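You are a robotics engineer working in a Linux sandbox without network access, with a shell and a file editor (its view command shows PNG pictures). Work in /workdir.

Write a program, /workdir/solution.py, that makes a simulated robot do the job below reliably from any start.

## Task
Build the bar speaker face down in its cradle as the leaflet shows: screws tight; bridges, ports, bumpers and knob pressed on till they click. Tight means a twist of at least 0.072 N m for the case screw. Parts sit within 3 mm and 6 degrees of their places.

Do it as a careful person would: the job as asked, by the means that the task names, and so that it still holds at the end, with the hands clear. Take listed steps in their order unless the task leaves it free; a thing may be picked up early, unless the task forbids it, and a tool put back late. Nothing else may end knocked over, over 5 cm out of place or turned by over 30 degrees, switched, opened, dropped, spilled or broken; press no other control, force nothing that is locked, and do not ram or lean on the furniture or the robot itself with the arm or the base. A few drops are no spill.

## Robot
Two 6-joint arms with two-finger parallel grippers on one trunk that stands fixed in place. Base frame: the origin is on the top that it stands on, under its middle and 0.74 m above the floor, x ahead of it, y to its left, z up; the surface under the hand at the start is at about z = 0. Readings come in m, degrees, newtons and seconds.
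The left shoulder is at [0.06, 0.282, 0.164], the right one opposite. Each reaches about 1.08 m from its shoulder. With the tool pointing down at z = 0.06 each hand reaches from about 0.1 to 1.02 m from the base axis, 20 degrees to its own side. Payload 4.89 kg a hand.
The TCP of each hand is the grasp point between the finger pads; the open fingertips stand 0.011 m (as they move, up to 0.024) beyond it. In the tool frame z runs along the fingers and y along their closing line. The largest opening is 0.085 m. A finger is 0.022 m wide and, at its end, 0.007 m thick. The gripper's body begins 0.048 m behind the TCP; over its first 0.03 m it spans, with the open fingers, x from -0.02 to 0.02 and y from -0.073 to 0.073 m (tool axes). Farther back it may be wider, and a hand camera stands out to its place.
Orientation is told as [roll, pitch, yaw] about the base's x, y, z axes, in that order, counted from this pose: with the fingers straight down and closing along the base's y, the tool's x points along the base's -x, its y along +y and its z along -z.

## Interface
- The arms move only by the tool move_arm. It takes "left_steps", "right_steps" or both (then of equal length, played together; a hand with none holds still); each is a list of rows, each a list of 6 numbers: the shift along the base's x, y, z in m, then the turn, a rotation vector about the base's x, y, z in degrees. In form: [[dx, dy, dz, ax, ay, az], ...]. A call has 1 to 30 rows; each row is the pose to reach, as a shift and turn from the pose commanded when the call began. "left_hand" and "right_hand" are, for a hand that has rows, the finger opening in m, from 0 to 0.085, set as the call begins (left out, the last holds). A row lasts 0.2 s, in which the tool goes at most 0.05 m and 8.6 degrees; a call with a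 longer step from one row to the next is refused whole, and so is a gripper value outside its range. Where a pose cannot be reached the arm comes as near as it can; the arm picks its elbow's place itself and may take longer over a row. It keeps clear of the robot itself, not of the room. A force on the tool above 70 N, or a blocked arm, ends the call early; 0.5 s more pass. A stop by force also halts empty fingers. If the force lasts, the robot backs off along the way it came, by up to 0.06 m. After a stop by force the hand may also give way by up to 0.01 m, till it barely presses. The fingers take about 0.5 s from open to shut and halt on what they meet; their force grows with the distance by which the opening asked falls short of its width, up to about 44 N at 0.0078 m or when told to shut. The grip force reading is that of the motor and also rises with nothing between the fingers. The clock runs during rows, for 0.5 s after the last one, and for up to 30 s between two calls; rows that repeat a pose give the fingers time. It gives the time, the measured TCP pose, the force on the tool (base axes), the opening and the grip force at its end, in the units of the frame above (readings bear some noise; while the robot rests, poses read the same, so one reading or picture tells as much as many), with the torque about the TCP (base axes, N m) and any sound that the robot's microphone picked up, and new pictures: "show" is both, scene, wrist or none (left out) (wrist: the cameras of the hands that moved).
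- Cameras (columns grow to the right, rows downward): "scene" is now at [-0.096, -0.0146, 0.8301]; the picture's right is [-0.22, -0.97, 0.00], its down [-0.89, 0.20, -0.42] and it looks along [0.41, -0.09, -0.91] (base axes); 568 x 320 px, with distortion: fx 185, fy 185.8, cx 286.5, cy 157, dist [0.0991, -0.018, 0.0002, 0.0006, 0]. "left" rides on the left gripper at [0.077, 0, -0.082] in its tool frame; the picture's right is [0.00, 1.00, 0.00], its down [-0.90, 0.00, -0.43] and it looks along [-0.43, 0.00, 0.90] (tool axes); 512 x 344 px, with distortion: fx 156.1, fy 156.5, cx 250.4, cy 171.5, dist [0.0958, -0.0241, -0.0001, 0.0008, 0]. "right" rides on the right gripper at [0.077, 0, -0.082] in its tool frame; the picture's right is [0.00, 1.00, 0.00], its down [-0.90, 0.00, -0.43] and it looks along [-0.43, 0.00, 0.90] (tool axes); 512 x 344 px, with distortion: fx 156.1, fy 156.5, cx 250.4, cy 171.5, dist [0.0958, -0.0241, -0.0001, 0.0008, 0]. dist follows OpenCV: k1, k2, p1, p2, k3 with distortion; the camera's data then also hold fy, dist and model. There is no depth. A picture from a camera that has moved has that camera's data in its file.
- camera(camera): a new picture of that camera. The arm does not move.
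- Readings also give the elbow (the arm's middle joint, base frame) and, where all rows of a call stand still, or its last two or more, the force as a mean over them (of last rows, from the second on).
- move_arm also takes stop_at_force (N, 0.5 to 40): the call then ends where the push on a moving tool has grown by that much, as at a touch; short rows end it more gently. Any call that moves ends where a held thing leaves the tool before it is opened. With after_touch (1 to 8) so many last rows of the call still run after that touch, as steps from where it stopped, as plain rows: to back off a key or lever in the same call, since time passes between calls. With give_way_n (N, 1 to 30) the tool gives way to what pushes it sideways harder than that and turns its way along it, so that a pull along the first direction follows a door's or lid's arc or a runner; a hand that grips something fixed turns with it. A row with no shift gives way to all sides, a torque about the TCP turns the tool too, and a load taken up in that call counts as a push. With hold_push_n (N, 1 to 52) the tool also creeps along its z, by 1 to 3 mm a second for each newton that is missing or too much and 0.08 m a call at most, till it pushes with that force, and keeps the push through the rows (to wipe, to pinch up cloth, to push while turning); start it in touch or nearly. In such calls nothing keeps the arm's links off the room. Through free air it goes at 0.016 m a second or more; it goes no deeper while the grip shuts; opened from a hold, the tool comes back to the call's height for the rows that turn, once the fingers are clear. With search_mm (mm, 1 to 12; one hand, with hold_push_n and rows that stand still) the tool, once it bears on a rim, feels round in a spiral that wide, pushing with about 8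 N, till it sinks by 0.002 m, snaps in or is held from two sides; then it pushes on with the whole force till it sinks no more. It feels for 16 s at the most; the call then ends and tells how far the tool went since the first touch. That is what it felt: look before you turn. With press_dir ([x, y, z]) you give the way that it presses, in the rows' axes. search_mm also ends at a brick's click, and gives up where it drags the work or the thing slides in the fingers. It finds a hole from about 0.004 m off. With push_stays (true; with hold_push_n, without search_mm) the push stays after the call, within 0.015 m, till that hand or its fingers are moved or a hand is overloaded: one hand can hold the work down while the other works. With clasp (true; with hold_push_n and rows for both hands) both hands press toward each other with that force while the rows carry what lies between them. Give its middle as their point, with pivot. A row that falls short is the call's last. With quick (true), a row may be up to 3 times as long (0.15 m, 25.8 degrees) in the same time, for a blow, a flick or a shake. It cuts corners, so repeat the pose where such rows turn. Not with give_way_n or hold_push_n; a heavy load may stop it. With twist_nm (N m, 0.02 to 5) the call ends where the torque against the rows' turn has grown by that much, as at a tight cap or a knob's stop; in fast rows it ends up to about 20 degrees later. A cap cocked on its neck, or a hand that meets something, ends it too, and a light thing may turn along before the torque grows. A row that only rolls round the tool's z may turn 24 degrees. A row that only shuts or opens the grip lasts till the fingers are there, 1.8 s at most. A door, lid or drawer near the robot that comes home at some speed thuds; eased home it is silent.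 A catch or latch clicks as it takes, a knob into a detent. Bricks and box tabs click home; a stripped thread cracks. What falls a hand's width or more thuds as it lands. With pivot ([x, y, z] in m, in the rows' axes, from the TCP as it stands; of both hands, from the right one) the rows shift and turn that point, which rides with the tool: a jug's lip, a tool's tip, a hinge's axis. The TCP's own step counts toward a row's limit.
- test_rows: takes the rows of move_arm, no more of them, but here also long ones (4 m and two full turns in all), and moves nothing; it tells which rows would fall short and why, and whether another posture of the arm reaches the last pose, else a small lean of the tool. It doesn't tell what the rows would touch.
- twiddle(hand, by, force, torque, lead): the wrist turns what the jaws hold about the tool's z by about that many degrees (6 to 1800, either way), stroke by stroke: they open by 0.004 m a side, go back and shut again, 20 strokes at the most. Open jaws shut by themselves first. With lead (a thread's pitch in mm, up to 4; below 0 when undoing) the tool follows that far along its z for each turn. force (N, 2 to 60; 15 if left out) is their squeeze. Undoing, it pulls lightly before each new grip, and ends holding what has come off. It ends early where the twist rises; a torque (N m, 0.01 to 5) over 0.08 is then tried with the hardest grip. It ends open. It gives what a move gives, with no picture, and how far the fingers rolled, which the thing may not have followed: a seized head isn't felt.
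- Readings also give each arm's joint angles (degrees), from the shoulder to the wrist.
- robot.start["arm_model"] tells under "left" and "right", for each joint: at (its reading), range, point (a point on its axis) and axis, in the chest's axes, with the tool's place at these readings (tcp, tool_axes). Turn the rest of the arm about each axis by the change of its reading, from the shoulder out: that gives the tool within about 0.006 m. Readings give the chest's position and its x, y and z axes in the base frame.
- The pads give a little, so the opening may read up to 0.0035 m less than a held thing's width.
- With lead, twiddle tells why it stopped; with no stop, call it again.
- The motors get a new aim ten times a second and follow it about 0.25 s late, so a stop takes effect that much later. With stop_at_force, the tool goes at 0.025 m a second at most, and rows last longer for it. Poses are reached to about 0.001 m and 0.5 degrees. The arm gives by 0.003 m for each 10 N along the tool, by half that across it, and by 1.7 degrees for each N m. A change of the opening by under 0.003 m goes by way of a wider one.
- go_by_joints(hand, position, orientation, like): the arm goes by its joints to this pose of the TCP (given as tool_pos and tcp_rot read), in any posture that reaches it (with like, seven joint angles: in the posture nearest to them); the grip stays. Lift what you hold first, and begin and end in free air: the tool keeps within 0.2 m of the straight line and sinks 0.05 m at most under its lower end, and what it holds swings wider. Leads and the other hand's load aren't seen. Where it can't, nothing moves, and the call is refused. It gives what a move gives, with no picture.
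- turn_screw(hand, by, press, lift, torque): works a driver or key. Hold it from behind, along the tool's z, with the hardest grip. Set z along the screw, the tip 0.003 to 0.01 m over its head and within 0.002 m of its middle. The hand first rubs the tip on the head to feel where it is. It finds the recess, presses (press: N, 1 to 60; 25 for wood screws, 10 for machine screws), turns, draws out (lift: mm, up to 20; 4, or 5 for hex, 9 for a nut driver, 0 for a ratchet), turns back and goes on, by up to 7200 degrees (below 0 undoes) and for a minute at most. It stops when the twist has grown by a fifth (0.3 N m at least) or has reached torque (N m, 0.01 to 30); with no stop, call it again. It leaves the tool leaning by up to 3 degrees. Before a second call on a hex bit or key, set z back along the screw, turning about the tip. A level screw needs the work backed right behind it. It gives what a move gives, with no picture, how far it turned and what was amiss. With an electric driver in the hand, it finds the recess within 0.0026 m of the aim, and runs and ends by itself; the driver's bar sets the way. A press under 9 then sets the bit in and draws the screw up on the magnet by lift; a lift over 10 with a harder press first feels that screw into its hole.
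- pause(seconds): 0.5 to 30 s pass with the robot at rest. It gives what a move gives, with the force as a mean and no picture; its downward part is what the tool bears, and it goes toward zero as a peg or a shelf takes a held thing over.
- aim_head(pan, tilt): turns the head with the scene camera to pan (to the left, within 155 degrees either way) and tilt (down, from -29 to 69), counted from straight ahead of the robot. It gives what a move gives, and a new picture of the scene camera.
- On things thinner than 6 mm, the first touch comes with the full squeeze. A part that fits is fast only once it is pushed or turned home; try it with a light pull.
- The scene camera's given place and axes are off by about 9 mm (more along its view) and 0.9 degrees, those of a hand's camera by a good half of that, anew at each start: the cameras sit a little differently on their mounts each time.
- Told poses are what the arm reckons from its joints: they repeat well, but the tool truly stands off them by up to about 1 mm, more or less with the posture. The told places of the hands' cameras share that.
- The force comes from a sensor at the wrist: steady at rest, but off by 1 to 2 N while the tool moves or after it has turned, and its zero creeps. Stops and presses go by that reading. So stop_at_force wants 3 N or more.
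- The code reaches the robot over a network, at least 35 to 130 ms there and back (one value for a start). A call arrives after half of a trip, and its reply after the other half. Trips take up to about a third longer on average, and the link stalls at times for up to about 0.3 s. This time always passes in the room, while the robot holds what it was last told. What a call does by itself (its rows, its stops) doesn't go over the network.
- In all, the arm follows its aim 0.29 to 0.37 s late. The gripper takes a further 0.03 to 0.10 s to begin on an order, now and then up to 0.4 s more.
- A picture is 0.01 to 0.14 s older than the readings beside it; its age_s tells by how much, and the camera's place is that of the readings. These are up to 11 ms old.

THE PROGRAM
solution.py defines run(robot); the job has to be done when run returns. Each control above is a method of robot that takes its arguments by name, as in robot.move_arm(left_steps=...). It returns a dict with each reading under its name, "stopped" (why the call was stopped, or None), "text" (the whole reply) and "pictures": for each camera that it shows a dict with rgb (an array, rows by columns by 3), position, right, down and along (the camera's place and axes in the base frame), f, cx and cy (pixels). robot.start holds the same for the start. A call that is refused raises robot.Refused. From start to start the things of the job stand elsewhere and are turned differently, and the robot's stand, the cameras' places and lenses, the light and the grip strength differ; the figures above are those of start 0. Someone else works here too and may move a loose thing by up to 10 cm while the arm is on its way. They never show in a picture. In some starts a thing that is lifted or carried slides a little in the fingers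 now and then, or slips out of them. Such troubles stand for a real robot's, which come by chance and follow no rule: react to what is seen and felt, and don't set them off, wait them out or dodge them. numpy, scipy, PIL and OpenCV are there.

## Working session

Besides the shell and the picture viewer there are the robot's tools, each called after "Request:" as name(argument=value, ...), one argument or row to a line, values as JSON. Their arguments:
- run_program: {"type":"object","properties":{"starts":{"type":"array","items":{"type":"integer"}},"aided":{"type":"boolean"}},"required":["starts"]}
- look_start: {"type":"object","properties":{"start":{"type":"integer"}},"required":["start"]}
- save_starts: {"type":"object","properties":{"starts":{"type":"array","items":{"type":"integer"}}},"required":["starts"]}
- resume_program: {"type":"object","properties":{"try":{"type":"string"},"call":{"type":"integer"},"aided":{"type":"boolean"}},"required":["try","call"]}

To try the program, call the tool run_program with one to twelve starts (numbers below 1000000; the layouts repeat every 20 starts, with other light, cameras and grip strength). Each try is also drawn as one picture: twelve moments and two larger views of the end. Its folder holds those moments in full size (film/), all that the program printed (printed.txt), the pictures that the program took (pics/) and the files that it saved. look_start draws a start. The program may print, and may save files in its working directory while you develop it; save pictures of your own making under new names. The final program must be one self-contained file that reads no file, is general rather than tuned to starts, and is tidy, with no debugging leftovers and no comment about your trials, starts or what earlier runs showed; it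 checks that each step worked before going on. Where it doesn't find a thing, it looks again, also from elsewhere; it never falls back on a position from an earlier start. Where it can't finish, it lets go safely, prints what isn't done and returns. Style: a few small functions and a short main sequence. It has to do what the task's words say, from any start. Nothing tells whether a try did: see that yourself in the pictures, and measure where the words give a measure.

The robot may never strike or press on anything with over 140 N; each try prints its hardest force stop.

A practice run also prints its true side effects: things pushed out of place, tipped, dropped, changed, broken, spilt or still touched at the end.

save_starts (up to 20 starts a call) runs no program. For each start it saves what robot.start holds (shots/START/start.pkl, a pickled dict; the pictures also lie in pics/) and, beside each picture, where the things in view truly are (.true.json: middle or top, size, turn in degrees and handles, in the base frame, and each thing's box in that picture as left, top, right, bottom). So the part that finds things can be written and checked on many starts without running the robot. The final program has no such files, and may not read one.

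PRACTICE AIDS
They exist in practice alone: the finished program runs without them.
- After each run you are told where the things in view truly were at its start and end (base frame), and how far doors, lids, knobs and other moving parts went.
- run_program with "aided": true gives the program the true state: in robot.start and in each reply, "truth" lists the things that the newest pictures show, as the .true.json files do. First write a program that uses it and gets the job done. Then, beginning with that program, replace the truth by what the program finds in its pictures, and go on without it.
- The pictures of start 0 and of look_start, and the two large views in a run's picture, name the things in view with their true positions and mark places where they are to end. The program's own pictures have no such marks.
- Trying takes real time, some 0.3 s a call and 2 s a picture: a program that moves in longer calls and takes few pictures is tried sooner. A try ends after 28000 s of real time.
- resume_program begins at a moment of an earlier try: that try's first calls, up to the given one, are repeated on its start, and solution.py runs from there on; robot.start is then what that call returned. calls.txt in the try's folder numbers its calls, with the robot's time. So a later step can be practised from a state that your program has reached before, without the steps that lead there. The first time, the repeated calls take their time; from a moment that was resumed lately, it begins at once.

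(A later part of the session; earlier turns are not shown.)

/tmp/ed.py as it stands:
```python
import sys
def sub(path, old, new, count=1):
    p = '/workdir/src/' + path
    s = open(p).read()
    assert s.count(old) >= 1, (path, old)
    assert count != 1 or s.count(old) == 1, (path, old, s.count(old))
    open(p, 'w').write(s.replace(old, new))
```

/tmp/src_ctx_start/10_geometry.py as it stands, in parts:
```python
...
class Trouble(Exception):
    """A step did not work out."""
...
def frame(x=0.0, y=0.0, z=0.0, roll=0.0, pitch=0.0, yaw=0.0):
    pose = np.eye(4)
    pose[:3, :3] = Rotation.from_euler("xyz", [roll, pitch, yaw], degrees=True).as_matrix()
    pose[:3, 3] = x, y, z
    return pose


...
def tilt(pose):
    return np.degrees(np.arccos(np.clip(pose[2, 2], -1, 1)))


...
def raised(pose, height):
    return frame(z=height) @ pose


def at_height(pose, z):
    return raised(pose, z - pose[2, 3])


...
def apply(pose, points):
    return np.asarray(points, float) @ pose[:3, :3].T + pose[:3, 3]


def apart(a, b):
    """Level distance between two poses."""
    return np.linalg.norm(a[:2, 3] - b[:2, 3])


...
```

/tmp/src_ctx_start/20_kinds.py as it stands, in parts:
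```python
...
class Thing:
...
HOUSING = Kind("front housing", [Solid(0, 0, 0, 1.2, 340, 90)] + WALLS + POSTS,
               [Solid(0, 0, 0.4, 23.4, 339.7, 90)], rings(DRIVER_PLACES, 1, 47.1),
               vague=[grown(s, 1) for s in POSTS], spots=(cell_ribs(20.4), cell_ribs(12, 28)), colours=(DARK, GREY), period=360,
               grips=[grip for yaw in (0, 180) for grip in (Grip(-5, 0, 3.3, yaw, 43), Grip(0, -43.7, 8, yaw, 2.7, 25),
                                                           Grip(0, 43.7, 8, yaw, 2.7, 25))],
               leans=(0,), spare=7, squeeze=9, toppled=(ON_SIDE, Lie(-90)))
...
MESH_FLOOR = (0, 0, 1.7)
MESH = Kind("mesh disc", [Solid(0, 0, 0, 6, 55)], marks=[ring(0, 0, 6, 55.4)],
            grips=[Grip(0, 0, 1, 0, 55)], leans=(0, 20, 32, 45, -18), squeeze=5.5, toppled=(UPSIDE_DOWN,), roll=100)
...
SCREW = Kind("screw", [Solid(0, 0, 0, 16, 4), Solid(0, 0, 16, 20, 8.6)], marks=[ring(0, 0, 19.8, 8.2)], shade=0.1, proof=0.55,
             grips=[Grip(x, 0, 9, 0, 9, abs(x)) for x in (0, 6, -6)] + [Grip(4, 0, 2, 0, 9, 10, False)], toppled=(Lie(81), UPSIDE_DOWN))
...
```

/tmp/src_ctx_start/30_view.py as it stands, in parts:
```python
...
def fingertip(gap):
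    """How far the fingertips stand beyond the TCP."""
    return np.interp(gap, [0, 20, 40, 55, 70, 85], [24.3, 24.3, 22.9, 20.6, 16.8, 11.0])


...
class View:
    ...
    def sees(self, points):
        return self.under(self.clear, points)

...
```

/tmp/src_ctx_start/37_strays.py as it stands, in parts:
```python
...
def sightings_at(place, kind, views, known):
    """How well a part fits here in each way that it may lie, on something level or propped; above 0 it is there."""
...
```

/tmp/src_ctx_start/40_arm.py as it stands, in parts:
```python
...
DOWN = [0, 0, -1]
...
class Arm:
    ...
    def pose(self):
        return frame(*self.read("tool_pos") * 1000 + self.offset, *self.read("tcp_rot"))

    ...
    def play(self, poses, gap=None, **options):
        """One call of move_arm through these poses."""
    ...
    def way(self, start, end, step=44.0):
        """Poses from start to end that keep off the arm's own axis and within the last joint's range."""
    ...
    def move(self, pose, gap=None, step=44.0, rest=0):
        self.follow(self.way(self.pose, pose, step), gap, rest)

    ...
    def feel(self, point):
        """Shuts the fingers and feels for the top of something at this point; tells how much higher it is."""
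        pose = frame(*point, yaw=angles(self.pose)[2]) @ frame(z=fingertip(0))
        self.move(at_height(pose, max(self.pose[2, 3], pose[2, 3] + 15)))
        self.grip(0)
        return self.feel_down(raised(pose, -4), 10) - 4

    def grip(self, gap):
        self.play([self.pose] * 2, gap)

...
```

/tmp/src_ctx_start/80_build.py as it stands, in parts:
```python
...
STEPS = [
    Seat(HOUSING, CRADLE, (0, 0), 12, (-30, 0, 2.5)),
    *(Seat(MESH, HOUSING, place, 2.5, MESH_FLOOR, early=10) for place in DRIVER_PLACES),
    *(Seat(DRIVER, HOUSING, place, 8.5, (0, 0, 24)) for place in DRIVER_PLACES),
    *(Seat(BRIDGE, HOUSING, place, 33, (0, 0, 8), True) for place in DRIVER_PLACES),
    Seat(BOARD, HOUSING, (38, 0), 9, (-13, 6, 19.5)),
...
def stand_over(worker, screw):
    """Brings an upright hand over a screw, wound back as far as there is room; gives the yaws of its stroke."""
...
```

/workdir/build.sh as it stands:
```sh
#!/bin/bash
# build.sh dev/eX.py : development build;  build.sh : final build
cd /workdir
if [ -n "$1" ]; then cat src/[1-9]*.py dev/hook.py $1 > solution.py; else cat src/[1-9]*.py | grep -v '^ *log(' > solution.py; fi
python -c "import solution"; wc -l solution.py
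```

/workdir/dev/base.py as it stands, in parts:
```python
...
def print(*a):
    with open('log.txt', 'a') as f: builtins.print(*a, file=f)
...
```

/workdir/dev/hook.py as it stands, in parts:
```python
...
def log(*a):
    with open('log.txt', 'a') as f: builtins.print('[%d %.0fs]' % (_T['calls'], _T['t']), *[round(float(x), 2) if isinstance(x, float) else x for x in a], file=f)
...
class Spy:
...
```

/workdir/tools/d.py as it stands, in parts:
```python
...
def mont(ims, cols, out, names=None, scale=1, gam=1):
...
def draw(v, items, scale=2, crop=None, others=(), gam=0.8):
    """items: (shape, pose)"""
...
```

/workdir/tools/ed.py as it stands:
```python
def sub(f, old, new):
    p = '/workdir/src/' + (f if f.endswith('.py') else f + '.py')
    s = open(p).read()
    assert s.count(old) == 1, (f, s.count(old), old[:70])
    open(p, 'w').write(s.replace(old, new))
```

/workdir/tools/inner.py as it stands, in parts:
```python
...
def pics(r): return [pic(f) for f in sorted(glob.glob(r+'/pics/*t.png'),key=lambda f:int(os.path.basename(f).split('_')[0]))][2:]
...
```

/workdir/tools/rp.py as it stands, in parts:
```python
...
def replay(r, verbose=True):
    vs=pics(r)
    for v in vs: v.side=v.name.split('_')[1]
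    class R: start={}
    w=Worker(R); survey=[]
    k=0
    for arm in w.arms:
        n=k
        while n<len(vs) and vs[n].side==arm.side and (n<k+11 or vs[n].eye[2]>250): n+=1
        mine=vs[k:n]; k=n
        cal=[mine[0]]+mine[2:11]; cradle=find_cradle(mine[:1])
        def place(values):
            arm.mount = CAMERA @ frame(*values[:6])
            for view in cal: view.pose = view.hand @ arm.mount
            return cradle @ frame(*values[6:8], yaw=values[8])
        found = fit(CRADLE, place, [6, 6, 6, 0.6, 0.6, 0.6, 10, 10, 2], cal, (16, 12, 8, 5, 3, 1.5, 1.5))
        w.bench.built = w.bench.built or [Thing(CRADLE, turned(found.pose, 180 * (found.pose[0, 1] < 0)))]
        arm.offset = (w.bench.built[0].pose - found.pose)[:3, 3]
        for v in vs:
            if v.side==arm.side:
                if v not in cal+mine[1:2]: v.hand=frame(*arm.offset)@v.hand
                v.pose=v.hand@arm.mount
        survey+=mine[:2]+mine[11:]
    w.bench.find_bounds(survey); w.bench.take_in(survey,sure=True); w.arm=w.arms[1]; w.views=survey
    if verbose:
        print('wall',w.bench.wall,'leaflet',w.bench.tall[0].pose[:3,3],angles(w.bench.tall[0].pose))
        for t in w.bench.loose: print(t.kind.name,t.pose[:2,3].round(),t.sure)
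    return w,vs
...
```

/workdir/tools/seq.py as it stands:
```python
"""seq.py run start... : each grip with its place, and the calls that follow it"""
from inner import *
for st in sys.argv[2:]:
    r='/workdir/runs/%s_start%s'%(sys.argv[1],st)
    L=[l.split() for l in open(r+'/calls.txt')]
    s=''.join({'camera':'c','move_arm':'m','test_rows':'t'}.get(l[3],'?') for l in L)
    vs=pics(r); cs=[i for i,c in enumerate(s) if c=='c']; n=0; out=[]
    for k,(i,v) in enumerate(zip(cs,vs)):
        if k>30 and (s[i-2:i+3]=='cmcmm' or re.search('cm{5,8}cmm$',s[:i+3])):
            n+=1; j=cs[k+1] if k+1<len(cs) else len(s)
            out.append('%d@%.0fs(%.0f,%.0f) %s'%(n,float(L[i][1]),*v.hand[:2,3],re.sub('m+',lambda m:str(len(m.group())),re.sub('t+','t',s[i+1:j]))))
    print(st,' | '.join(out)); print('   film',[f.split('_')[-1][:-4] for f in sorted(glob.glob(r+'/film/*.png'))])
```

Request:
run_program(
  starts=[270,271,272,273,274,275,276,277,278,279],
)

```text
start 270: the program ran to its end; ended at 1602 s after 902 calls; force stops 0; side effects: none; picture: runs/051_start270/film.png
truly, at the start (base frame, m): front housing middle [0.418, 0.013, 0.022], turned -92.0 degrees; steel mesh disc middle [0.211, 0.286, 0.003], turned -96.0 degrees; bar driver middle [0.571, 0.361, 0.012], turned -122.0 degrees; bar driver middle [0.131, 0.078, 0.012], turned 51.0 degrees; blue cell pack middle [0.443, 0.227, 0.01], turned -9.0 degrees; sound board middle [0.526, 0.513, 0.024], turned -113.0 degrees; rear shell middle [0.413, -0.285, 0.019], turned 3.0 degrees; driver bridge middle [0.471, 0.351, 0.004], turned -87.0 degrees; driver bridge middle [0.425, 0.318, 0.004], turned -96.0 degrees; case screw middle [0.34, -0.203, 0.01], turned 141.0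 degrees; bass port middle [0.323, 0.472, 0.011], turned -74.0 degrees; rubber bumper middle [0.06, 0.315, 0.006], turned -147.0 degrees; bass port middle [0.337, 0.256, 0.011], turned 85.0 degrees; rubber bumper middle [0.279, 0.308, 0.006], turned -150.0 degrees; ribbed knob middle [0.367, 0.352, 0.008], turned 36.0 degrees; leaflet middle [0.617, 0.026, 0.133], turned -90.0 degrees
truly, at the end (base frame, m): front housing middle [0.29, 0.021, 0.034], turned -90.0 degrees; sound board middle [0.291, -0.017, 0.045], turned -90.0 degrees; rear shell middle [0.291, 0.021, 0.055], turned -90.0 degrees; case screw middle [0.326, 0.181, 0.052], turned 59.0 degrees; case screw middle [0.254, -0.139, 0.052], turned -28.0 degrees; bass port middle [0.316, -0.057, 0.055], turned -113.0 degrees; rubber bumper middle [0.291, -0.101, 0.064], turned -12.0 degrees; bass port middle [0.316, 0.099, 0.055], turned 97.0 degrees; rubber bumper middle [0.292, 0.143, 0.064], turned -174.0 degrees; ribbed knob middle [0.279, -0.027, 0.067], turned -29.0 degrees; medium coil middle [0.28, -0.875, 0.011], turned -90.0 degrees; large coil middle [0.28, -0.95, 0.014], turned -90.0 degrees
A screw is down and withstands 0.18 N m.
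A screw is down and withstands 0.16 N m.
A screw is down and withstands 0.14 N m.
A screw is down and withstands 0.18 N m.
The speaker is built.

start 271: the program ran to its end; ended at 723 s after 450 calls; force stops 0; side effects: none; picture: runs/051_start271/film.png
truly, at the start (base frame, m): front housing middle [0.448, 0.007, 0.022], turned -91.0 degrees; steel mesh disc middle [0.519, 0.447, 0.003], turned 163.0 degrees; bar driver middle [0.109, 0.189, 0.012], turned 22.0 degrees; steel mesh disc middle [0.46, 0.28, 0.003], turned 101.0 degrees; bar driver middle [0.248, 0.416, 0.012], turned -89.0 degrees; blue cell pack middle [0.34, 0.389, 0.01], turned 73.0 degrees; sound board middle [0.371, 0.294, 0.024], turned 66.0 degrees; rear shell middle [0.318, -0.284, 0.019], turned 1.0 degrees; driver bridge middle [0.109, 0.311, 0.004], turned -151.0 degrees; driver bridge middle [0.552, 0.294, 0.004], turned 116.0 degrees; case screw middle [0.296, -0.174, 0.014], turned 106.0 degrees; case screw middle [0.253, -0.2, 0.01], turned 12.0 degrees; bass port middle [0.212, 0.263, 0.011], turned -116.0 degrees; rubber bumper middle [0.277, 0.268, 0.006], turned -78.0 degrees; bass port middle [0.439, 0.42, 0.011], turned -86.0 degrees; rubber bumper middle [0.252, 0.563, 0.006], turned -4.0 degrees
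truly, at the end (base frame, m): front housing middle [0.29, 0.021, 0.034], turned -90.0 degrees; steel mesh disc middle [0.289, 0.134, 0.029], turned 55.0 degrees; bar driver middle [0.109, 0.189, 0.012], turned 22.0 degrees; steel mesh disc middle [0.291, 0.13, 0.024], turned 19.0 degrees; bar driver middle [0.248, 0.416, 0.012], turned -89.0 degrees; blue cell pack middle [0.34, 0.389, 0.01], turned 73.0 degrees; sound board middle [0.371, 0.294, 0.024], turned 66.0 degrees; rear shell middle [0.318, -0.284, 0.019], turned 1.0 degrees; driver bridge middle [0.109, 0.311, 0.004], turned -151.0 degrees; driver bridge middle [0.552, 0.294, 0.004], turned 116.0 degrees; bass port middle [0.212, 0.263, 0.011], turned -116.0 degrees; rubber bumper middle [0.277, 0.268, 0.006], turned -78.0 degrees; bass port middle [0.439, 0.42, 0.011], turned -86.0 degrees; medium coil middle [0.28, -0.875, 0.011], turned -90.0 degrees; large coil middle [0.28, -0.95, 0.014], turned -90.0 degrees
Stopped because the mesh disc does not sit in its place. Not done: mesh disc, mesh disc, driver, driver, bridge, bridge, sound board, cell pack, rear shell, screw, screw, screw, screw, bumper, bumper, port, port, knob.

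start 272: the program ran to its end; ended at 1499 s after 853 calls; force stops 0; side effects: none; picture: runs/051_start272/film.png
truly, at the start (base frame, m): front housing middle [0.42, 0.124, 0.022], turned -92.0 degrees; steel mesh disc middle [0.184, 0.355, 0.003], turned 33.0 degrees; bar driver middle [0.667, 0.501, 0.012], turned -57.0 degrees; steel mesh disc middle [0.059, 0.185, 0.003], turned 13.0 degrees; bar driver middle [0.267, 0.444, 0.012], turned -6.0 degrees; blue cell pack middle [0.189, 0.583, 0.01], turned -40.0 degrees; sound board middle [0.302, 0.598, 0.024], turned 107.0 degrees; rear shell middle [0.403, -0.165, 0.019], turned 1.0 degrees; driver bridge middle [0.463, 0.452, 0.004], turned -138.0 degrees; driver bridge middle [0.596, 0.4, 0.004], turned 113.0 degrees; case screw middle [0.244, -0.081, 0.01], turned -153.0 degrees; bass port middle [0.382, 0.34, 0.011], turned 102.0 degrees; rubber bumper middle [0.5, 0.367, 0.006], turned 155.0 degrees; bass port middle [0.35, 0.533, 0.011], turned 71.0 degrees; rubber bumper middle [0.434, 0.64, 0.006], turned -126.0 degrees; leaflet middle [0.601, 0.113, 0.133], turned -90.0 degrees
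truly, at the end (base frame, m): front housing middle [0.29, 0.121, 0.034], turned -90.0 degrees; sound board middle [0.291, 0.083, 0.045], turned -90.0 degrees; rear shell middle [0.291, 0.121, 0.055], turned -90.0 degrees; case screw middle [0.255, -0.04, 0.052], turned 137.0 degrees; case screw middle [0.325, 0.281, 0.052], turned 136.0 degrees; bass port middle [0.315, 0.2, 0.055], turned 100.0 degrees; rubber bumper middle [0.29, 0.243, 0.064], turned -139.0 degrees; bass port middle [0.316, 0.044, 0.055], turned 22.0 degrees; rubber bumper middle [0.291, -0.001, 0.064], turned 146.0 degrees; ribbed knob middle [0.279, 0.073, 0.067], turned 4.0 degrees; large coil middle [0.28, -0.85, 0.014], turned -90.0 degrees; medium coil middle [0.28, -0.775, 0.011], turned -90.0 degrees
A screw is down and withstands 0.12 N m.
A screw is down and withstands 0.18 N m.
A screw is down and withstands 0.18 N m.
A screw is down and withstands 0.09 N m.
The speaker is built.

start 273: the program ran to its end; ended at 1662 s after 983 calls; force stops 0; side effects: none; picture: runs/051_start273/film.png
truly, at the start (base frame, m): front housing middle [0.44, -0.03, 0.022], turned -90.0 degrees; steel mesh disc middle [0.378, 0.229, 0.003], turned 87.0 degrees; bar driver middle [0.273, 0.226, 0.012], turned -125.0 degrees; bar driver middle [0.128, 0.276, 0.012], turned -100.0 degrees; blue cell pack middle [0.41, 0.446, 0.01], turned -28.0 degrees; sound board middle [0.387, 0.343, 0.024], turned 158.0 degrees; rear shell middle [0.439, -0.326, 0.019], turned 4.0 degrees; driver bridge middle [0.456, 0.247, 0.004], turned -97.0 degrees; driver bridge middle [0.635, 0.357, 0.004], turned -155.0 degrees; case screw middle [0.352, -0.532, 0.01], turned 173.0 degrees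; case screw middle [0.39, -0.247, 0.01], turned 47.0 degrees; bass port middle [0.065, 0.087, 0.011], turned -43.0 degrees; rubber bumper middle [0.576, 0.229, 0.006], turned -107.0 degrees; bass port middle [0.253, 0.371, 0.011], turned 173.0 degrees; rubber bumper middle [0.543, 0.297, 0.006], turned 124.0 degrees; ribbed knob middle [0.65, 0.245, 0.008], turned 180.0 degrees
truly, at the end (base frame, m): front housing middle [0.29, -0.03, 0.034], turned -90.0 degrees; sound board middle [0.291, -0.067, 0.045], turned -90.0 degrees; rear shell middle [0.291, -0.029, 0.055], turned -90.0 degrees; case screw middle [0.256, -0.19, 0.052], turned 67.0 degrees; bass port middle [0.316, 0.049, 0.055], turned 67.0 degrees; rubber bumper middle [0.292, -0.151, 0.064], turned -59.0 degrees; bass port middle [0.316, -0.107, 0.055], turned -144.0 degrees; rubber bumper middle [0.29, 0.093, 0.064], turned 77.0 degrees; ribbed knob middle [0.279, -0.077, 0.067], turned 98.0 degrees; medium coil middle [0.28, -0.925, 0.011], turned -90.0 degrees; large coil middle [0.28, -1.0, 0.014], turned -90.0 degrees
A screw is down and withstands 0.12 N m.
A screw is down and withstands 0.09 N m.
A screw is down and withstands 0.13 N m.
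A screw is down and withstands 0.11 N m.
The speaker is built.

start 274: the program ran to its end; ended at 1535 s after 873 calls; force stops 0; side effects: none; picture: runs/051_start274/film.png
truly, at the start (base frame, m): front housing middle [0.422, 0.15, 0.022], turned -89.0 degrees; steel mesh disc middle [0.122, 0.597, 0.003], turned -164.0 degrees; bar driver middle [0.191, 0.484, 0.012], turned -36.0 degrees; steel mesh disc middle [0.151, 0.171, 0.003], turned 31.0 degrees; bar driver middle [0.25, 0.396, 0.012], turned 2.0 degrees; blue cell pack middle [0.274, 0.521, 0.01], turned -100.0 degrees; sound board middle [0.395, 0.569, 0.024], turned -176.0 degrees; rear shell middle [0.399, -0.193, 0.019], turned 0.0 degrees; driver bridge middle [0.344, 0.382, 0.004], turned 23.0 degrees; driver bridge middle [0.561, 0.399, 0.004], turned 28.0 degrees; case screw middle [0.364, -0.385, 0.01], turned 166.0 degrees; bass port middle [0.157, 0.322, 0.011], turned 1.0 degrees; rubber bumper middle [0.51, 0.623, 0.006], turned 38.0 degrees; bass port middle [0.441, 0.463, 0.011], turned -72.0 degrees; rubber bumper middle [0.454, 0.408, 0.006], turned 51.0 degrees; ribbed knob middle [0.339, 0.668, 0.008], turned 29.0 degrees
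truly, at the end (base frame, m): front housing middle [0.29, 0.12, 0.034], turned -90.0 degrees; sound board middle [0.291, 0.082, 0.045], turned -90.0 degrees; rear shell middle [0.29, 0.12, 0.055], turned -90.0 degrees; case screw middle [0.326, 0.28, 0.052], turned -103.0 degrees; case screw middle [0.254, -0.04, 0.052], turned 178.0 degrees; bass port middle [0.316, 0.198, 0.055], turned 167.0 degrees; rubber bumper middle [0.291, 0.242, 0.064], turned -3.0 degrees; bass port middle [0.315, 0.042, 0.055], turned -99.0 degrees; rubber bumper middle [0.29, -0.002, 0.064], turned -15.0 degrees; ribbed knob middle [0.278, 0.072, 0.067], turned -87.0 degrees; large coil middle [0.28, -0.85, 0.014], turned -90.0 degrees; medium coil middle [0.28, -0.775, 0.011], turned -90.0 degrees
A screw is down and withstands 0.10 N m.
A screw is down and withstands 0.12 N m.
A screw is down and withstands 0.18 N m.
A screw is down and withstands 0.18 N m.
The speaker is built.

start 275: the program ran to its end; ended at 1463 s after 844 calls; force stops 0; side effects: none; picture: runs/051_start275/film.png
truly, at the start (base frame, m): front housing middle [0.447, -0.005, 0.022], turned -89.0 degrees; steel mesh disc middle [0.259, 0.235, 0.003], turned 89.0 degrees; bar driver middle [0.117, 0.304, 0.012], turned -123.0 degrees; steel mesh disc middle [0.22, 0.337, 0.003], turned -30.0 degrees; bar driver middle [0.502, 0.451, 0.012], turned -161.0 degrees; blue cell pack middle [0.333, 0.273, 0.01], turned 97.0 degrees; sound board middle [0.39, 0.46, 0.024], turned 120.0 degrees; rear shell middle [0.37, -0.32, 0.019], turned 0.0 degrees; driver bridge middle [0.176, 0.074, 0.004], turned -118.0 degrees; driver bridge middle [0.477, 0.234, 0.004], turned 172.0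 degrees; case screw middle [0.376, -0.398, 0.01], turned 97.0 degrees; bass port middle [0.388, 0.215, 0.011], turned 7.0 degrees; rubber bumper middle [0.357, 0.378, 0.006], turned -45.0 degrees; bass port middle [0.3, 0.441, 0.011], turned -45.0 degrees; rubber bumper middle [0.426, 0.356, 0.006], turned 138.0 degrees; leaflet middle [0.613, -0.047, 0.133], turned -92.0 degrees
truly, at the end (base frame, m): front housing middle [0.29, -0.031, 0.034], turned -90.0 degrees; sound board middle [0.29, -0.069, 0.045], turned -90.0 degrees; rear shell middle [0.29, -0.031, 0.055], turned -90.0 degrees; case screw middle [0.325, 0.13, 0.052], turned -117.0 degrees; case screw middle [0.255, -0.191, 0.052], turned 39.0 degrees; bass port middle [0.315, -0.109, 0.055], turned 22.0 degrees; rubber bumper middle [0.291, -0.153, 0.064], turned -104.0 degrees; bass port middle [0.315, 0.047, 0.055], turned -92.0 degrees; rubber bumper middle [0.29, 0.091, 0.064], turned 80.0 degrees; ribbed knob middle [0.277, -0.079, 0.067], turned -121.0 degrees; medium coil middle [0.28, -0.925, 0.011], turned -90.0 degrees; large coil middle [0.28, -1.0, 0.014], turned -90.0 degrees
A screw is down and withstands 0.18 N m.
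A screw is down and withstands 0.18 N m.
A screw is down and withstands 0.18 N m.
A screw is down and withstands 0.10 N m.
The speaker is built.

start 276: the program ran to its end; ended at 1614 s after 882 calls; force stops 0; side effects: none; picture: runs/051_start276/film.png
truly, at the start (base frame, m): front housing middle [0.444, 0.004, 0.022], turned -88.0 degrees; steel mesh disc middle [0.252, 0.521, 0.003], turned 172.0 degrees; bar driver middle [0.288, 0.44, 0.012], turned -1.0 degrees; steel mesh disc middle [-0.004, 0.164, 0.003], turned 10.0 degrees; bar driver middle [0.232, 0.318, 0.012], turned 3.0 degrees; blue cell pack middle [0.433, 0.431, 0.01], turned -67.0 degrees; sound board middle [0.095, 0.141, 0.024], turned 112.0 degrees; rear shell middle [0.399, -0.275, 0.019], turned -1.0 degrees; driver bridge middle [0.612, 0.322, 0.004], turned -39.0 degrees; driver bridge middle [0.499, 0.338, 0.004], turned 13.0 degrees; case screw middle [0.389, -0.512, 0.01], turned 104.0 degrees; bass port middle [0.219, 0.415, 0.011], turned -126.0 degrees; rubber bumper middle [0.155, 0.497, 0.006], turned -17.0 degrees; bass port middle [0.013, 0.296, 0.011], turned -98.0 degrees; rubber bumper middle [0.356, 0.292, 0.006], turned 113.0 degrees; ribbed knob middle [0.43, 0.525, 0.008], turned -101.0 degrees
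truly, at the end (base frame, m): front housing middle [0.29, 0.019, 0.034], turned -90.0 degrees; sound board middle [0.291, -0.019, 0.045], turned -90.0 degrees; rear shell middle [0.291, 0.019, 0.055], turned -90.0 degrees; case screw middle [0.326, 0.179, 0.052], turned -178.0 degrees; case screw middle [0.254, -0.141, 0.052], turned -15.0 degrees; bass port middle [0.316, 0.097, 0.055], turned 55.0 degrees; rubber bumper middle [0.292, 0.141, 0.064], turned 12.0 degrees; bass port middle [0.315, -0.059, 0.055], turned 126.0 degrees; rubber bumper middle [0.289, -0.103, 0.064], turned 65.0 degrees; ribbed knob middle [0.279, -0.029, 0.067], turned 172.0 degrees; medium coil middle [0.28, -0.875, 0.011], turned -90.0 degrees; large coil middle [0.28, -0.95, 0.014], turned -90.0 degrees
A screw is down and withstands 0.12 N m.
A screw is down and withstands 0.13 N m.
A screw is down and withstands 0.12 N m.
A screw is down and withstands 0.18 N m.
The speaker is built.

start 277: the program ran to its end; ended at 1631 s after 894 calls; force stops 0; side effects: none; picture: runs/051_start277/film.png
truly, at the start (base frame, m): front housing middle [0.443, 0.029, 0.022], turned -92.0 degrees; steel mesh disc middle [0.088, 0.101, 0.003], turned 142.0 degrees; bar driver middle [0.387, 0.267, 0.012], turned -84.0 degrees; steel mesh disc middle [0.19, 0.428, 0.003], turned 163.0 degrees; bar driver middle [0.417, 0.346, 0.012], turned -180.0 degrees; blue cell pack middle [0.137, 0.299, 0.01], turned 6.0 degrees; sound board middle [0.352, 0.427, 0.024], turned -24.0 degrees; rear shell middle [0.399, -0.277, 0.019], turned -2.0 degrees; driver bridge middle [0.506, 0.275, 0.004], turned 26.0 degrees; driver bridge middle [0.542, 0.402, 0.004], turned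 88.0 degrees; case screw middle [0.377, -0.186, 0.01], turned -21.0 degrees; bass port middle [0.151, 0.503, 0.011], turned -159.0 degrees; rubber bumper middle [0.172, 0.142, 0.006], turned -170.0 degrees; bass port middle [0.265, 0.444, 0.011], turned 174.0 degrees; rubber bumper middle [0.633, 0.265, 0.006], turned -2.0 degrees; ribbed knob middle [0.471, 0.454, 0.008], turned -73.0 degrees
truly, at the end (base frame, m): front housing middle [0.29, 0.019, 0.034], turned -90.0 degrees; sound board middle [0.29, -0.02, 0.045], turned -90.0 degrees; rear shell middle [0.29, 0.018, 0.055], turned -90.0 degrees; case screw middle [0.326, 0.179, 0.052], turned 132.0 degrees; case screw middle [0.254, -0.141, 0.052], turned -105.0 degrees; bass port middle [0.315, 0.096, 0.055], turned -99.0 degrees; rubber bumper middle [0.29, -0.104, 0.064], turned -169.0 degrees; bass port middle [0.315, -0.06, 0.055], turned 173.0 degrees; rubber bumper middle [0.291, 0.14, 0.064], turned 58.0 degrees; ribbed knob middle [0.278, -0.03, 0.067], turned -149.0 degrees; medium coil middle [0.28, -0.875, 0.011], turned -90.0 degrees; large coil middle [0.28, -0.95, 0.014], turned -90.0 degrees
A screw is down and withstands 0.12 N m.
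A screw is down and withstands 0.18 N m.
A screw is down and withstands 0.18 N m.
A screw is down and withstands 0.12 N m.
The speaker is built.

start 278: the program ran to its end; ended at 1522 s after 828 calls; force stops 0; side effects: none; picture: runs/051_start278/film.png
truly, at the start (base frame, m): front housing middle [0.436, -0.088, 0.022], turned -91.0 degrees; steel mesh disc middle [0.094, 0.149, 0.003], turned 112.0 degrees; bar driver middle [0.15, 0.016, 0.012], turned 10.0 degrees; steel mesh disc middle [0.109, 0.237, 0.003], turned -89.0 degrees; bar driver middle [0.221, 0.417, 0.012], turned -136.0 degrees; blue cell pack middle [0.389, 0.389, 0.01], turned -107.0 degrees; sound board middle [0.41, 0.251, 0.024], turned -72.0 degrees; rear shell middle [0.369, -0.374, 0.019], turned 7.0 degrees; driver bridge middle [0.314, 0.223, 0.004], turned -60.0 degrees; driver bridge middle [0.567, 0.252, 0.004], turned -22.0 degrees; rubber bumper middle [0.292, 0.301, 0.006], turned 60.0 degrees; bass port middle [0.652, 0.243, 0.011], turned 32.0 degrees; rubber bumper middle [0.476, 0.221, 0.006], turned 50.0 degrees; ribbed knob middle [0.424, 0.153, 0.008], turned -76.0 degrees; leaflet middle [0.618, -0.052, 0.133], turned -88.0 degrees
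truly, at the end (base frame, m): front housing middle [0.29, -0.081, 0.034], turned -90.0 degrees; sound board middle [0.291, -0.119, 0.045], turned -90.0 degrees; rear shell middle [0.29, -0.081, 0.055], turned -90.0 degrees; case screw middle [0.255, -0.241, 0.052], turned -175.0 degrees; case screw middle [0.326, 0.079, 0.052], turned -99.0 degrees; bass port middle [0.315, -0.159, 0.055], turned -80.0 degrees; bass port middle [0.315, -0.003, 0.055], turned 34.0 degrees; rubber bumper middle [0.29, 0.041, 0.064], turned 10.0 degrees; ribbed knob middle [0.279, -0.129, 0.067], turned -102.0 degrees; medium coil middle [0.28, -0.975, 0.011], turned -90.0 degrees
A screw is down and withstands 0.18 N m.
A screw is down and withstands 0.11 N m.
A screw is down and withstands 0.18 N m.
A screw is down and withstands 0.18 N m.
The speaker is built.

start 279: the program ran to its end; ended at 1565 s after 920 calls; force stops 0; side effects: none; picture: runs/051_start279/film.png
truly, at the start (base frame, m): front housing middle [0.427, 0.061, 0.022], turned -88.0 degrees; steel mesh disc middle [0.424, 0.549, 0.003], turned 151.0 degrees; bar driver middle [0.191, 0.482, 0.012], turned -152.0 degrees; steel mesh disc middle [0.239, 0.374, 0.003], turned 95.0 degrees; bar driver middle [0.123, 0.114, 0.012], turned -93.0 degrees; blue cell pack middle [0.407, 0.292, 0.01], turned -93.0 degrees; sound board middle [0.153, 0.283, 0.024], turned 133.0 degrees; rear shell middle [0.371, -0.296, 0.019], turned 0.0 degrees; driver bridge middle [0.577, 0.359, 0.004], turned 174.0 degrees; driver bridge middle [0.531, 0.424, 0.004], turned 153.0 degrees; case screw middle [0.461, -0.434, 0.01], turned -95.0 degrees; case screw middle [0.361, -0.226, 0.01], turned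 19.0 degrees; bass port middle [0.504, 0.283, 0.011], turned -140.0 degrees; rubber bumper middle [0.045, 0.31, 0.006], turned 49.0 degrees; bass port middle [0.29, 0.44, 0.011], turned -17.0 degrees; rubber bumper middle [0.293, 0.492, 0.006], turned 103.0 degrees
truly, at the end (base frame, m): front housing middle [0.29, 0.02, 0.034], turned -90.0 degrees; sound board middle [0.29, -0.018, 0.045], turned -89.0 degrees; rear shell middle [0.291, 0.02, 0.055], turned -90.0 degrees; case screw middle [0.255, -0.14, 0.052], turned -79.0 degrees; case screw middle [0.326, 0.18, 0.052], turned 109.0 degrees; bass port middle [0.316, 0.097, 0.055], turned -107.0 degrees; rubber bumper middle [0.291, -0.102, 0.064], turned 5.0 degrees; bass port middle [0.316, -0.059, 0.055], turned -23.0 degrees; rubber bumper middle [0.292, 0.142, 0.064], turned 78.0 degrees; ribbed knob middle [0.278, -0.028, 0.067], turned 146.0 degrees; medium coil middle [0.28, -0.875, 0.011], turned -90.0 degrees; large coil middle [0.28, -0.95, 0.014], turned -90.0 degrees
A screw is down and withstands 0.18 N m.
A screw is down and withstands 0.14 N m.
A screw is down and withstands 0.14 N m.
A screw is down and withstands 0.18 N m.
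The speaker is built.
```

```bash
cd /workdir/tools; python seq.py 051 271; cat > t.py <<'E'
from rp import *
r='/workdir/runs/051_start271'
vs=pics(r); L=[l.split() for l in open(r+'/calls.txt')]; ts=[float(l[1]) for l in L if l[3]=='camera']
print(' '.join('%d:%ds(%d,%d,%d)'%(k,t,*v.hand[:3,3]) for k,(v,t) in enumerate(zip(vs,ts)) if k>34))
seat=np.array([290,133,20.])
ks=[k for k,v in enumerate(vs) if k>36 and v.sees(seat) and np.linalg.norm(v.eye-seat)<260]
print(ks)
mont([draw(vs[k],[],2,(seat,50),gam=0.7) for k in ks[:24]],6,'a',['%d %ds'%(k,ts[k]) for k in ks])
E
python t.py
```

```text
271 1@186s(449,15) 4t2t2 | 2@221s(285,-0) 4t10t2 | 3@263s(460,281) 4t2t2 | 4@320s(279,147) 5t2 | 5@391s(280,145) 5t2 | 6@459s(282,149) 4t2 | 7@518s(280,146) 5t2 | 8@592s(278,145) 4t5t2 | 9@657s(520,449) 4t13t5t5t2
   film ['0s', '30s', '57s', '102s', '131s', '168s', '216s', '274s', '344s', '480s', '603s', '723s']
35:153s(473,163,196) 36:164s(270,-224,98) 37:168s(353,-190,98) 38:170s(291,-252,98) 39:174s(383,-169,98) 40:184s(447,13,123) 41:186s(448,14,68) 42:201s(493,0,142) 43:203s(375,151,144) 44:207s(219,-13,143) 45:210s(367,-125,143) 46:219s(283,1,123) 47:220s(285,0,91) 48:251s(460,281,123) 49:263s(460,281,64) 50:280s(491,157,143) 51:282s(364,309,143) 52:287s(194,139,143) 53:291s(364,30,143) 54:298s(252,101,98) 55:302s(324,82,98) 56:305s(330,75,98) 57:309s(350,161,98) 58:318s(276,150,123) 59:319s(279,146,83) 60:331s(449,113,142) 61:334s(326,266,143) 62:343s(133,123,144) 63:350s(322,-11,143) 64:357s(248,101,97) 65:360s(319,82,99) 66:363s(328,74,98) 67:367s(348,161,98) 68:389s(275,148,126) 69:391s(279,144,84) 70:404s(439,157,144) 71:406s(312,283,144) 72:409s(162,163,145) 73:414s(320,-16,145) 74:421s(264,189,99) 75:428s(378,120,100) 76:431s(300,211,100) 77:434s(355,156,101) 78:457s(261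,134,123) 79:458s(281,148,85) 80:470s(450,114,143) 81:473s(327,265,143) 82:482s(135,123,143) 83:489s(323,-12,143) 84:496s(249,101,98) 85:500s(321,80,98) 86:502s(328,74,98) 87:506s(348,161,98) 88:516s(275,150,123) 89:518s(280,146,83) 90:530s(449,113,143) 91:533s(326,265,143) 92:542s(134,122,143) 93:549s(323,-12,143) 94:556s(249,100,97) 95:559s(320,81,99) 96:562s(328,72,98) 97:566s(348,161,98) 98:590s(290,136,124) 99:591s(277,144,86) 100:613s(423,-83,124) 101:617s(503,-14,145) 102:621s(455,58,146) 103:625s(281,-53,145) 104:630s(457,-220,144) 105:644s(519,448,123) 106:657s(520,448,64)
[40, 43, 46, 47, 52, 53, 54, 55, 56, 57, 58, 59, 64, 65, 66, 67, 68, 69, 74, 75, 76, 77, 78, 79, 84, 85, 86, 87, 88, 89, 94, 95, 96, 97, 98, 99]
```

View /workdir/v/a.png

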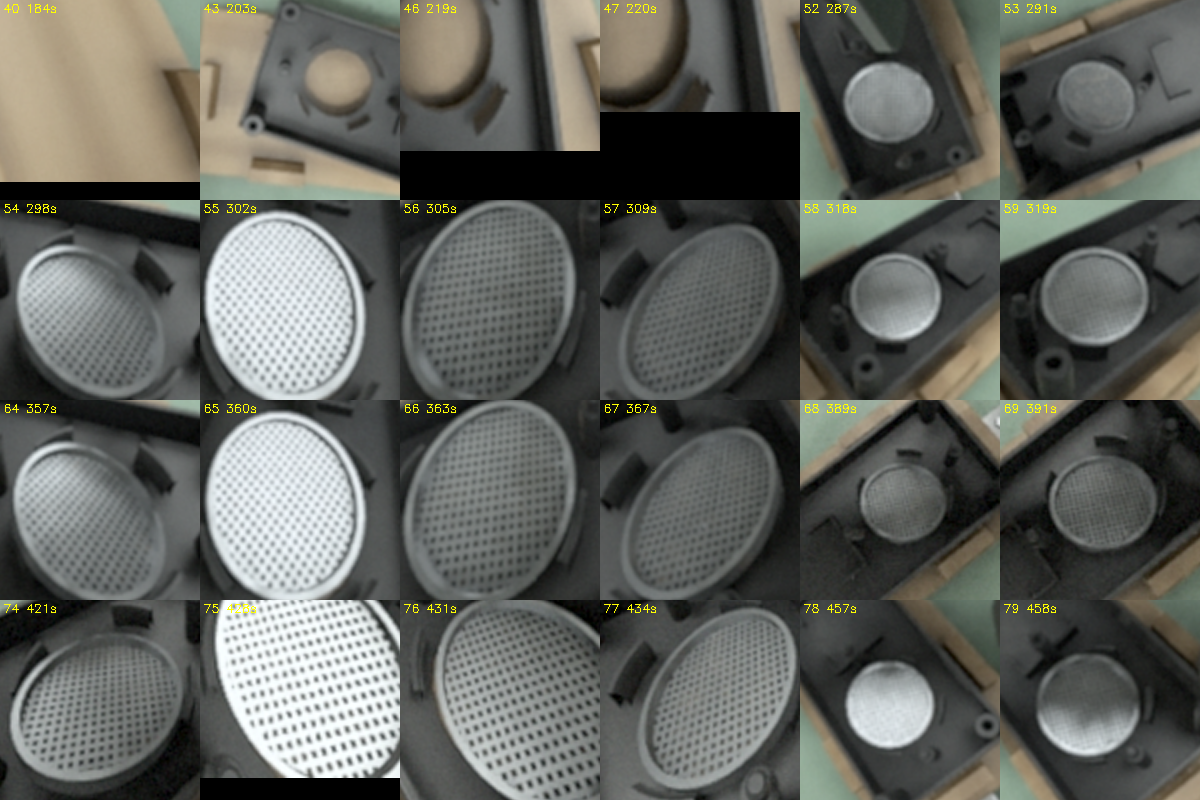

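```bash
cd /workdir; sed -n 148,175p src/40_arm.py; grep -n -A4 'def apart\|def unit\|def tilt\|def is_toppled' src/10_geometry.py | grep -v '^[0-9]*-$'; cd tools; cat > t.py <<'E'
from rp import *
w,vs=replay('/workdir/runs/051_start271',False)
b=w.bench; b.loose=[t for t in b.loose if t.kind is not HOUSING]
b.built.append(Thing(HOUSING,b.built[0].pose@frame(z=12))); target=b.built[1].pose@frame(*STEPS[1].place,2.5); print(target[:3,3])
for k in (range(54,58),range(74,78),range(94,98)):
    s=max(sightings_at(np.array([290,130,24.]),MESH,[vs[i] for i in k],b.known),key=lambda s:s.score)
    print(round(s.score,2),(s.pose-target)[:3,3],s.pose[:3,2],tilt(s.pose))
E
sed -i 's/vs\[n\].eye\[2\]>250/vs[n].eye[2]>228/' rp.py; python t.py
```

```text
    def feel(self, point):
        """Shuts the fingers and feels for the top of something at this point; tells how much higher it is."""
        pose = frame(*point, yaw=angles(self.pose)[2]) @ frame(z=fingertip(0))
        self.move(at_height(pose, max(self.pose[2, 3], pose[2, 3] + 15)))
        self.grip(0)
        return self.feel_down(raised(pose, -4), 10) - 4

    def grip(self, gap):
        self.play([self.pose] * 2, gap)

    def press(self, force, **options):
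        """Pushes down where the hand stands."""
        self.play([self.pose] * 4, hold_push_n=force, press_dir=DOWN, **options)

    def look(self):
        picture = self.robot.camera(camera=self.side)["pictures"][self.side]
        return View(picture, self.mount, self.pose, self.gap)


def camera_at(x, y, z, yaw, pitch=0.0):
    """The hand's pose that puts its camera at this place."""
    return frame(x, y, z, 0, pitch, yaw) @ frame(*-CAMERA[:3, 3])


41:def tilt(pose):
42-    return np.degrees(np.arccos(np.clip(pose[2, 2], -1, 1)))
45:def is_toppled(pose):
46-    return tilt(pose) > 55
49-def wrap(angle, period=360):
--
70:def apart(a, b):
71-    """Level distance between two poses."""
72-    return np.linalg.norm(a[:2, 3] - b[:2, 3])
75:def unit(vectors):
76-    return vectors / (np.linalg.norm(vectors, axis=-1, keepdims=True) + 1e-12)
79-inverse = np.linalg.inv
[289.91 132.1   14.5 ]
0.55 [ 3.63 -3.54  6.38] [-0.2   0.23  0.95] 17.517848908758044
0.74 [ 3.94 -2.89  7.06] [-0.23  0.24  0.94] 19.391040344671158
0.54 [ 4.09 -4.42  6.3 ] [-0.2   0.23  0.95] 17.54186946383525
```

```bash
cd /workdir/tools; cat > p.py <<'E'
from ed import sub
sub('80_build','''def has_fallen_in(worker, seat, host):
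    """Whether a part that has slipped lies well in a seat out of which the fingers could not take it."""
    target = host.pose @ frame(*seat.place, seat.z)
    for thing in worker.bench.loose:
        if seat.early and thing.kind is seat.kind and apart(thing.pose, target) < 3 and tilt(thing.pose) < 15:
            stand_over(worker, target)
''','''def slide_in(arm, mesh, target):
    """Drags a mesh disc under the shut fingers toward its seat and its lower side, and rubs it round there."""
    arm.feel(apply(mesh.pose, MESH_FLOOR))
    there = frame(*(target - mesh.pose)[:2, 3] + 10 * mesh.pose[:2, 2]) @ arm.pose
    circle = [frame(*apply(frame(yaw=bearing), (3, 0, 0))) @ there for bearing in range(0, 361, 30)]
    r = arm.play(arm.way(arm.pose, there, 1.5) + circle, hold_push_n=5, press_dir=DOWN)
    log("slid", (mesh.pose - target)[:3, 3], tilt(mesh.pose), there[2, 3] - fingertip(0) - target[2, 3] - 1.7, (arm.pose - there)[2, 3], r["stopped"])
    arm.move(raised(arm.pose, 20))


def has_fallen_in(worker, seat, host):
    """Whether a part that has slipped at a seat, where the fingers cannot take it, goes in from there."""
    target = host.pose @ frame(*seat.place, seat.z)
    reach, slope = {MESH: (18, 35), SCREW: (3, 15)}.get(seat.kind, (0, 0))
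    for thing in worker.bench.loose:
        if thing.kind is seat.kind and apart(thing.pose, target) < reach and tilt(thing.pose) < slope:
            stand_over(worker, target)
            if seat.kind is MESH:
                slide_in(worker.arm, thing, target)
''')
E
python p.py; cd ..; cat > dev/e43.py <<'E'
_lower = lower
_rng = np.random.default_rng()
_done = set()
def lower(worker, seat, target):
    if seat.kind is MESH and seat.place not in _done:
        _done.add(seat.place); arm = worker.arm
        off = apply(frame(yaw=_rng.uniform(0, 360)), (_rng.uniform(5, 18), 0, 0))
        arm.move(at_height(frame(*off) @ arm.pose, _rng.uniform(75, 125)), rest=1); arm.grip(62); arm.grip(49)
        log('INJECTED', off)
        raise Trouble('INJECTED')
    return _lower(worker, seat, target)
STEPS = STEPS[:3]
_run = run
def run(robot):
    try: _run(Spy(robot))
    except Exception: log('CRASH', traceback.format_exc()); print('CRASH')
E
./build.sh dev/e43.py
```

```text
1945 solution.py
```

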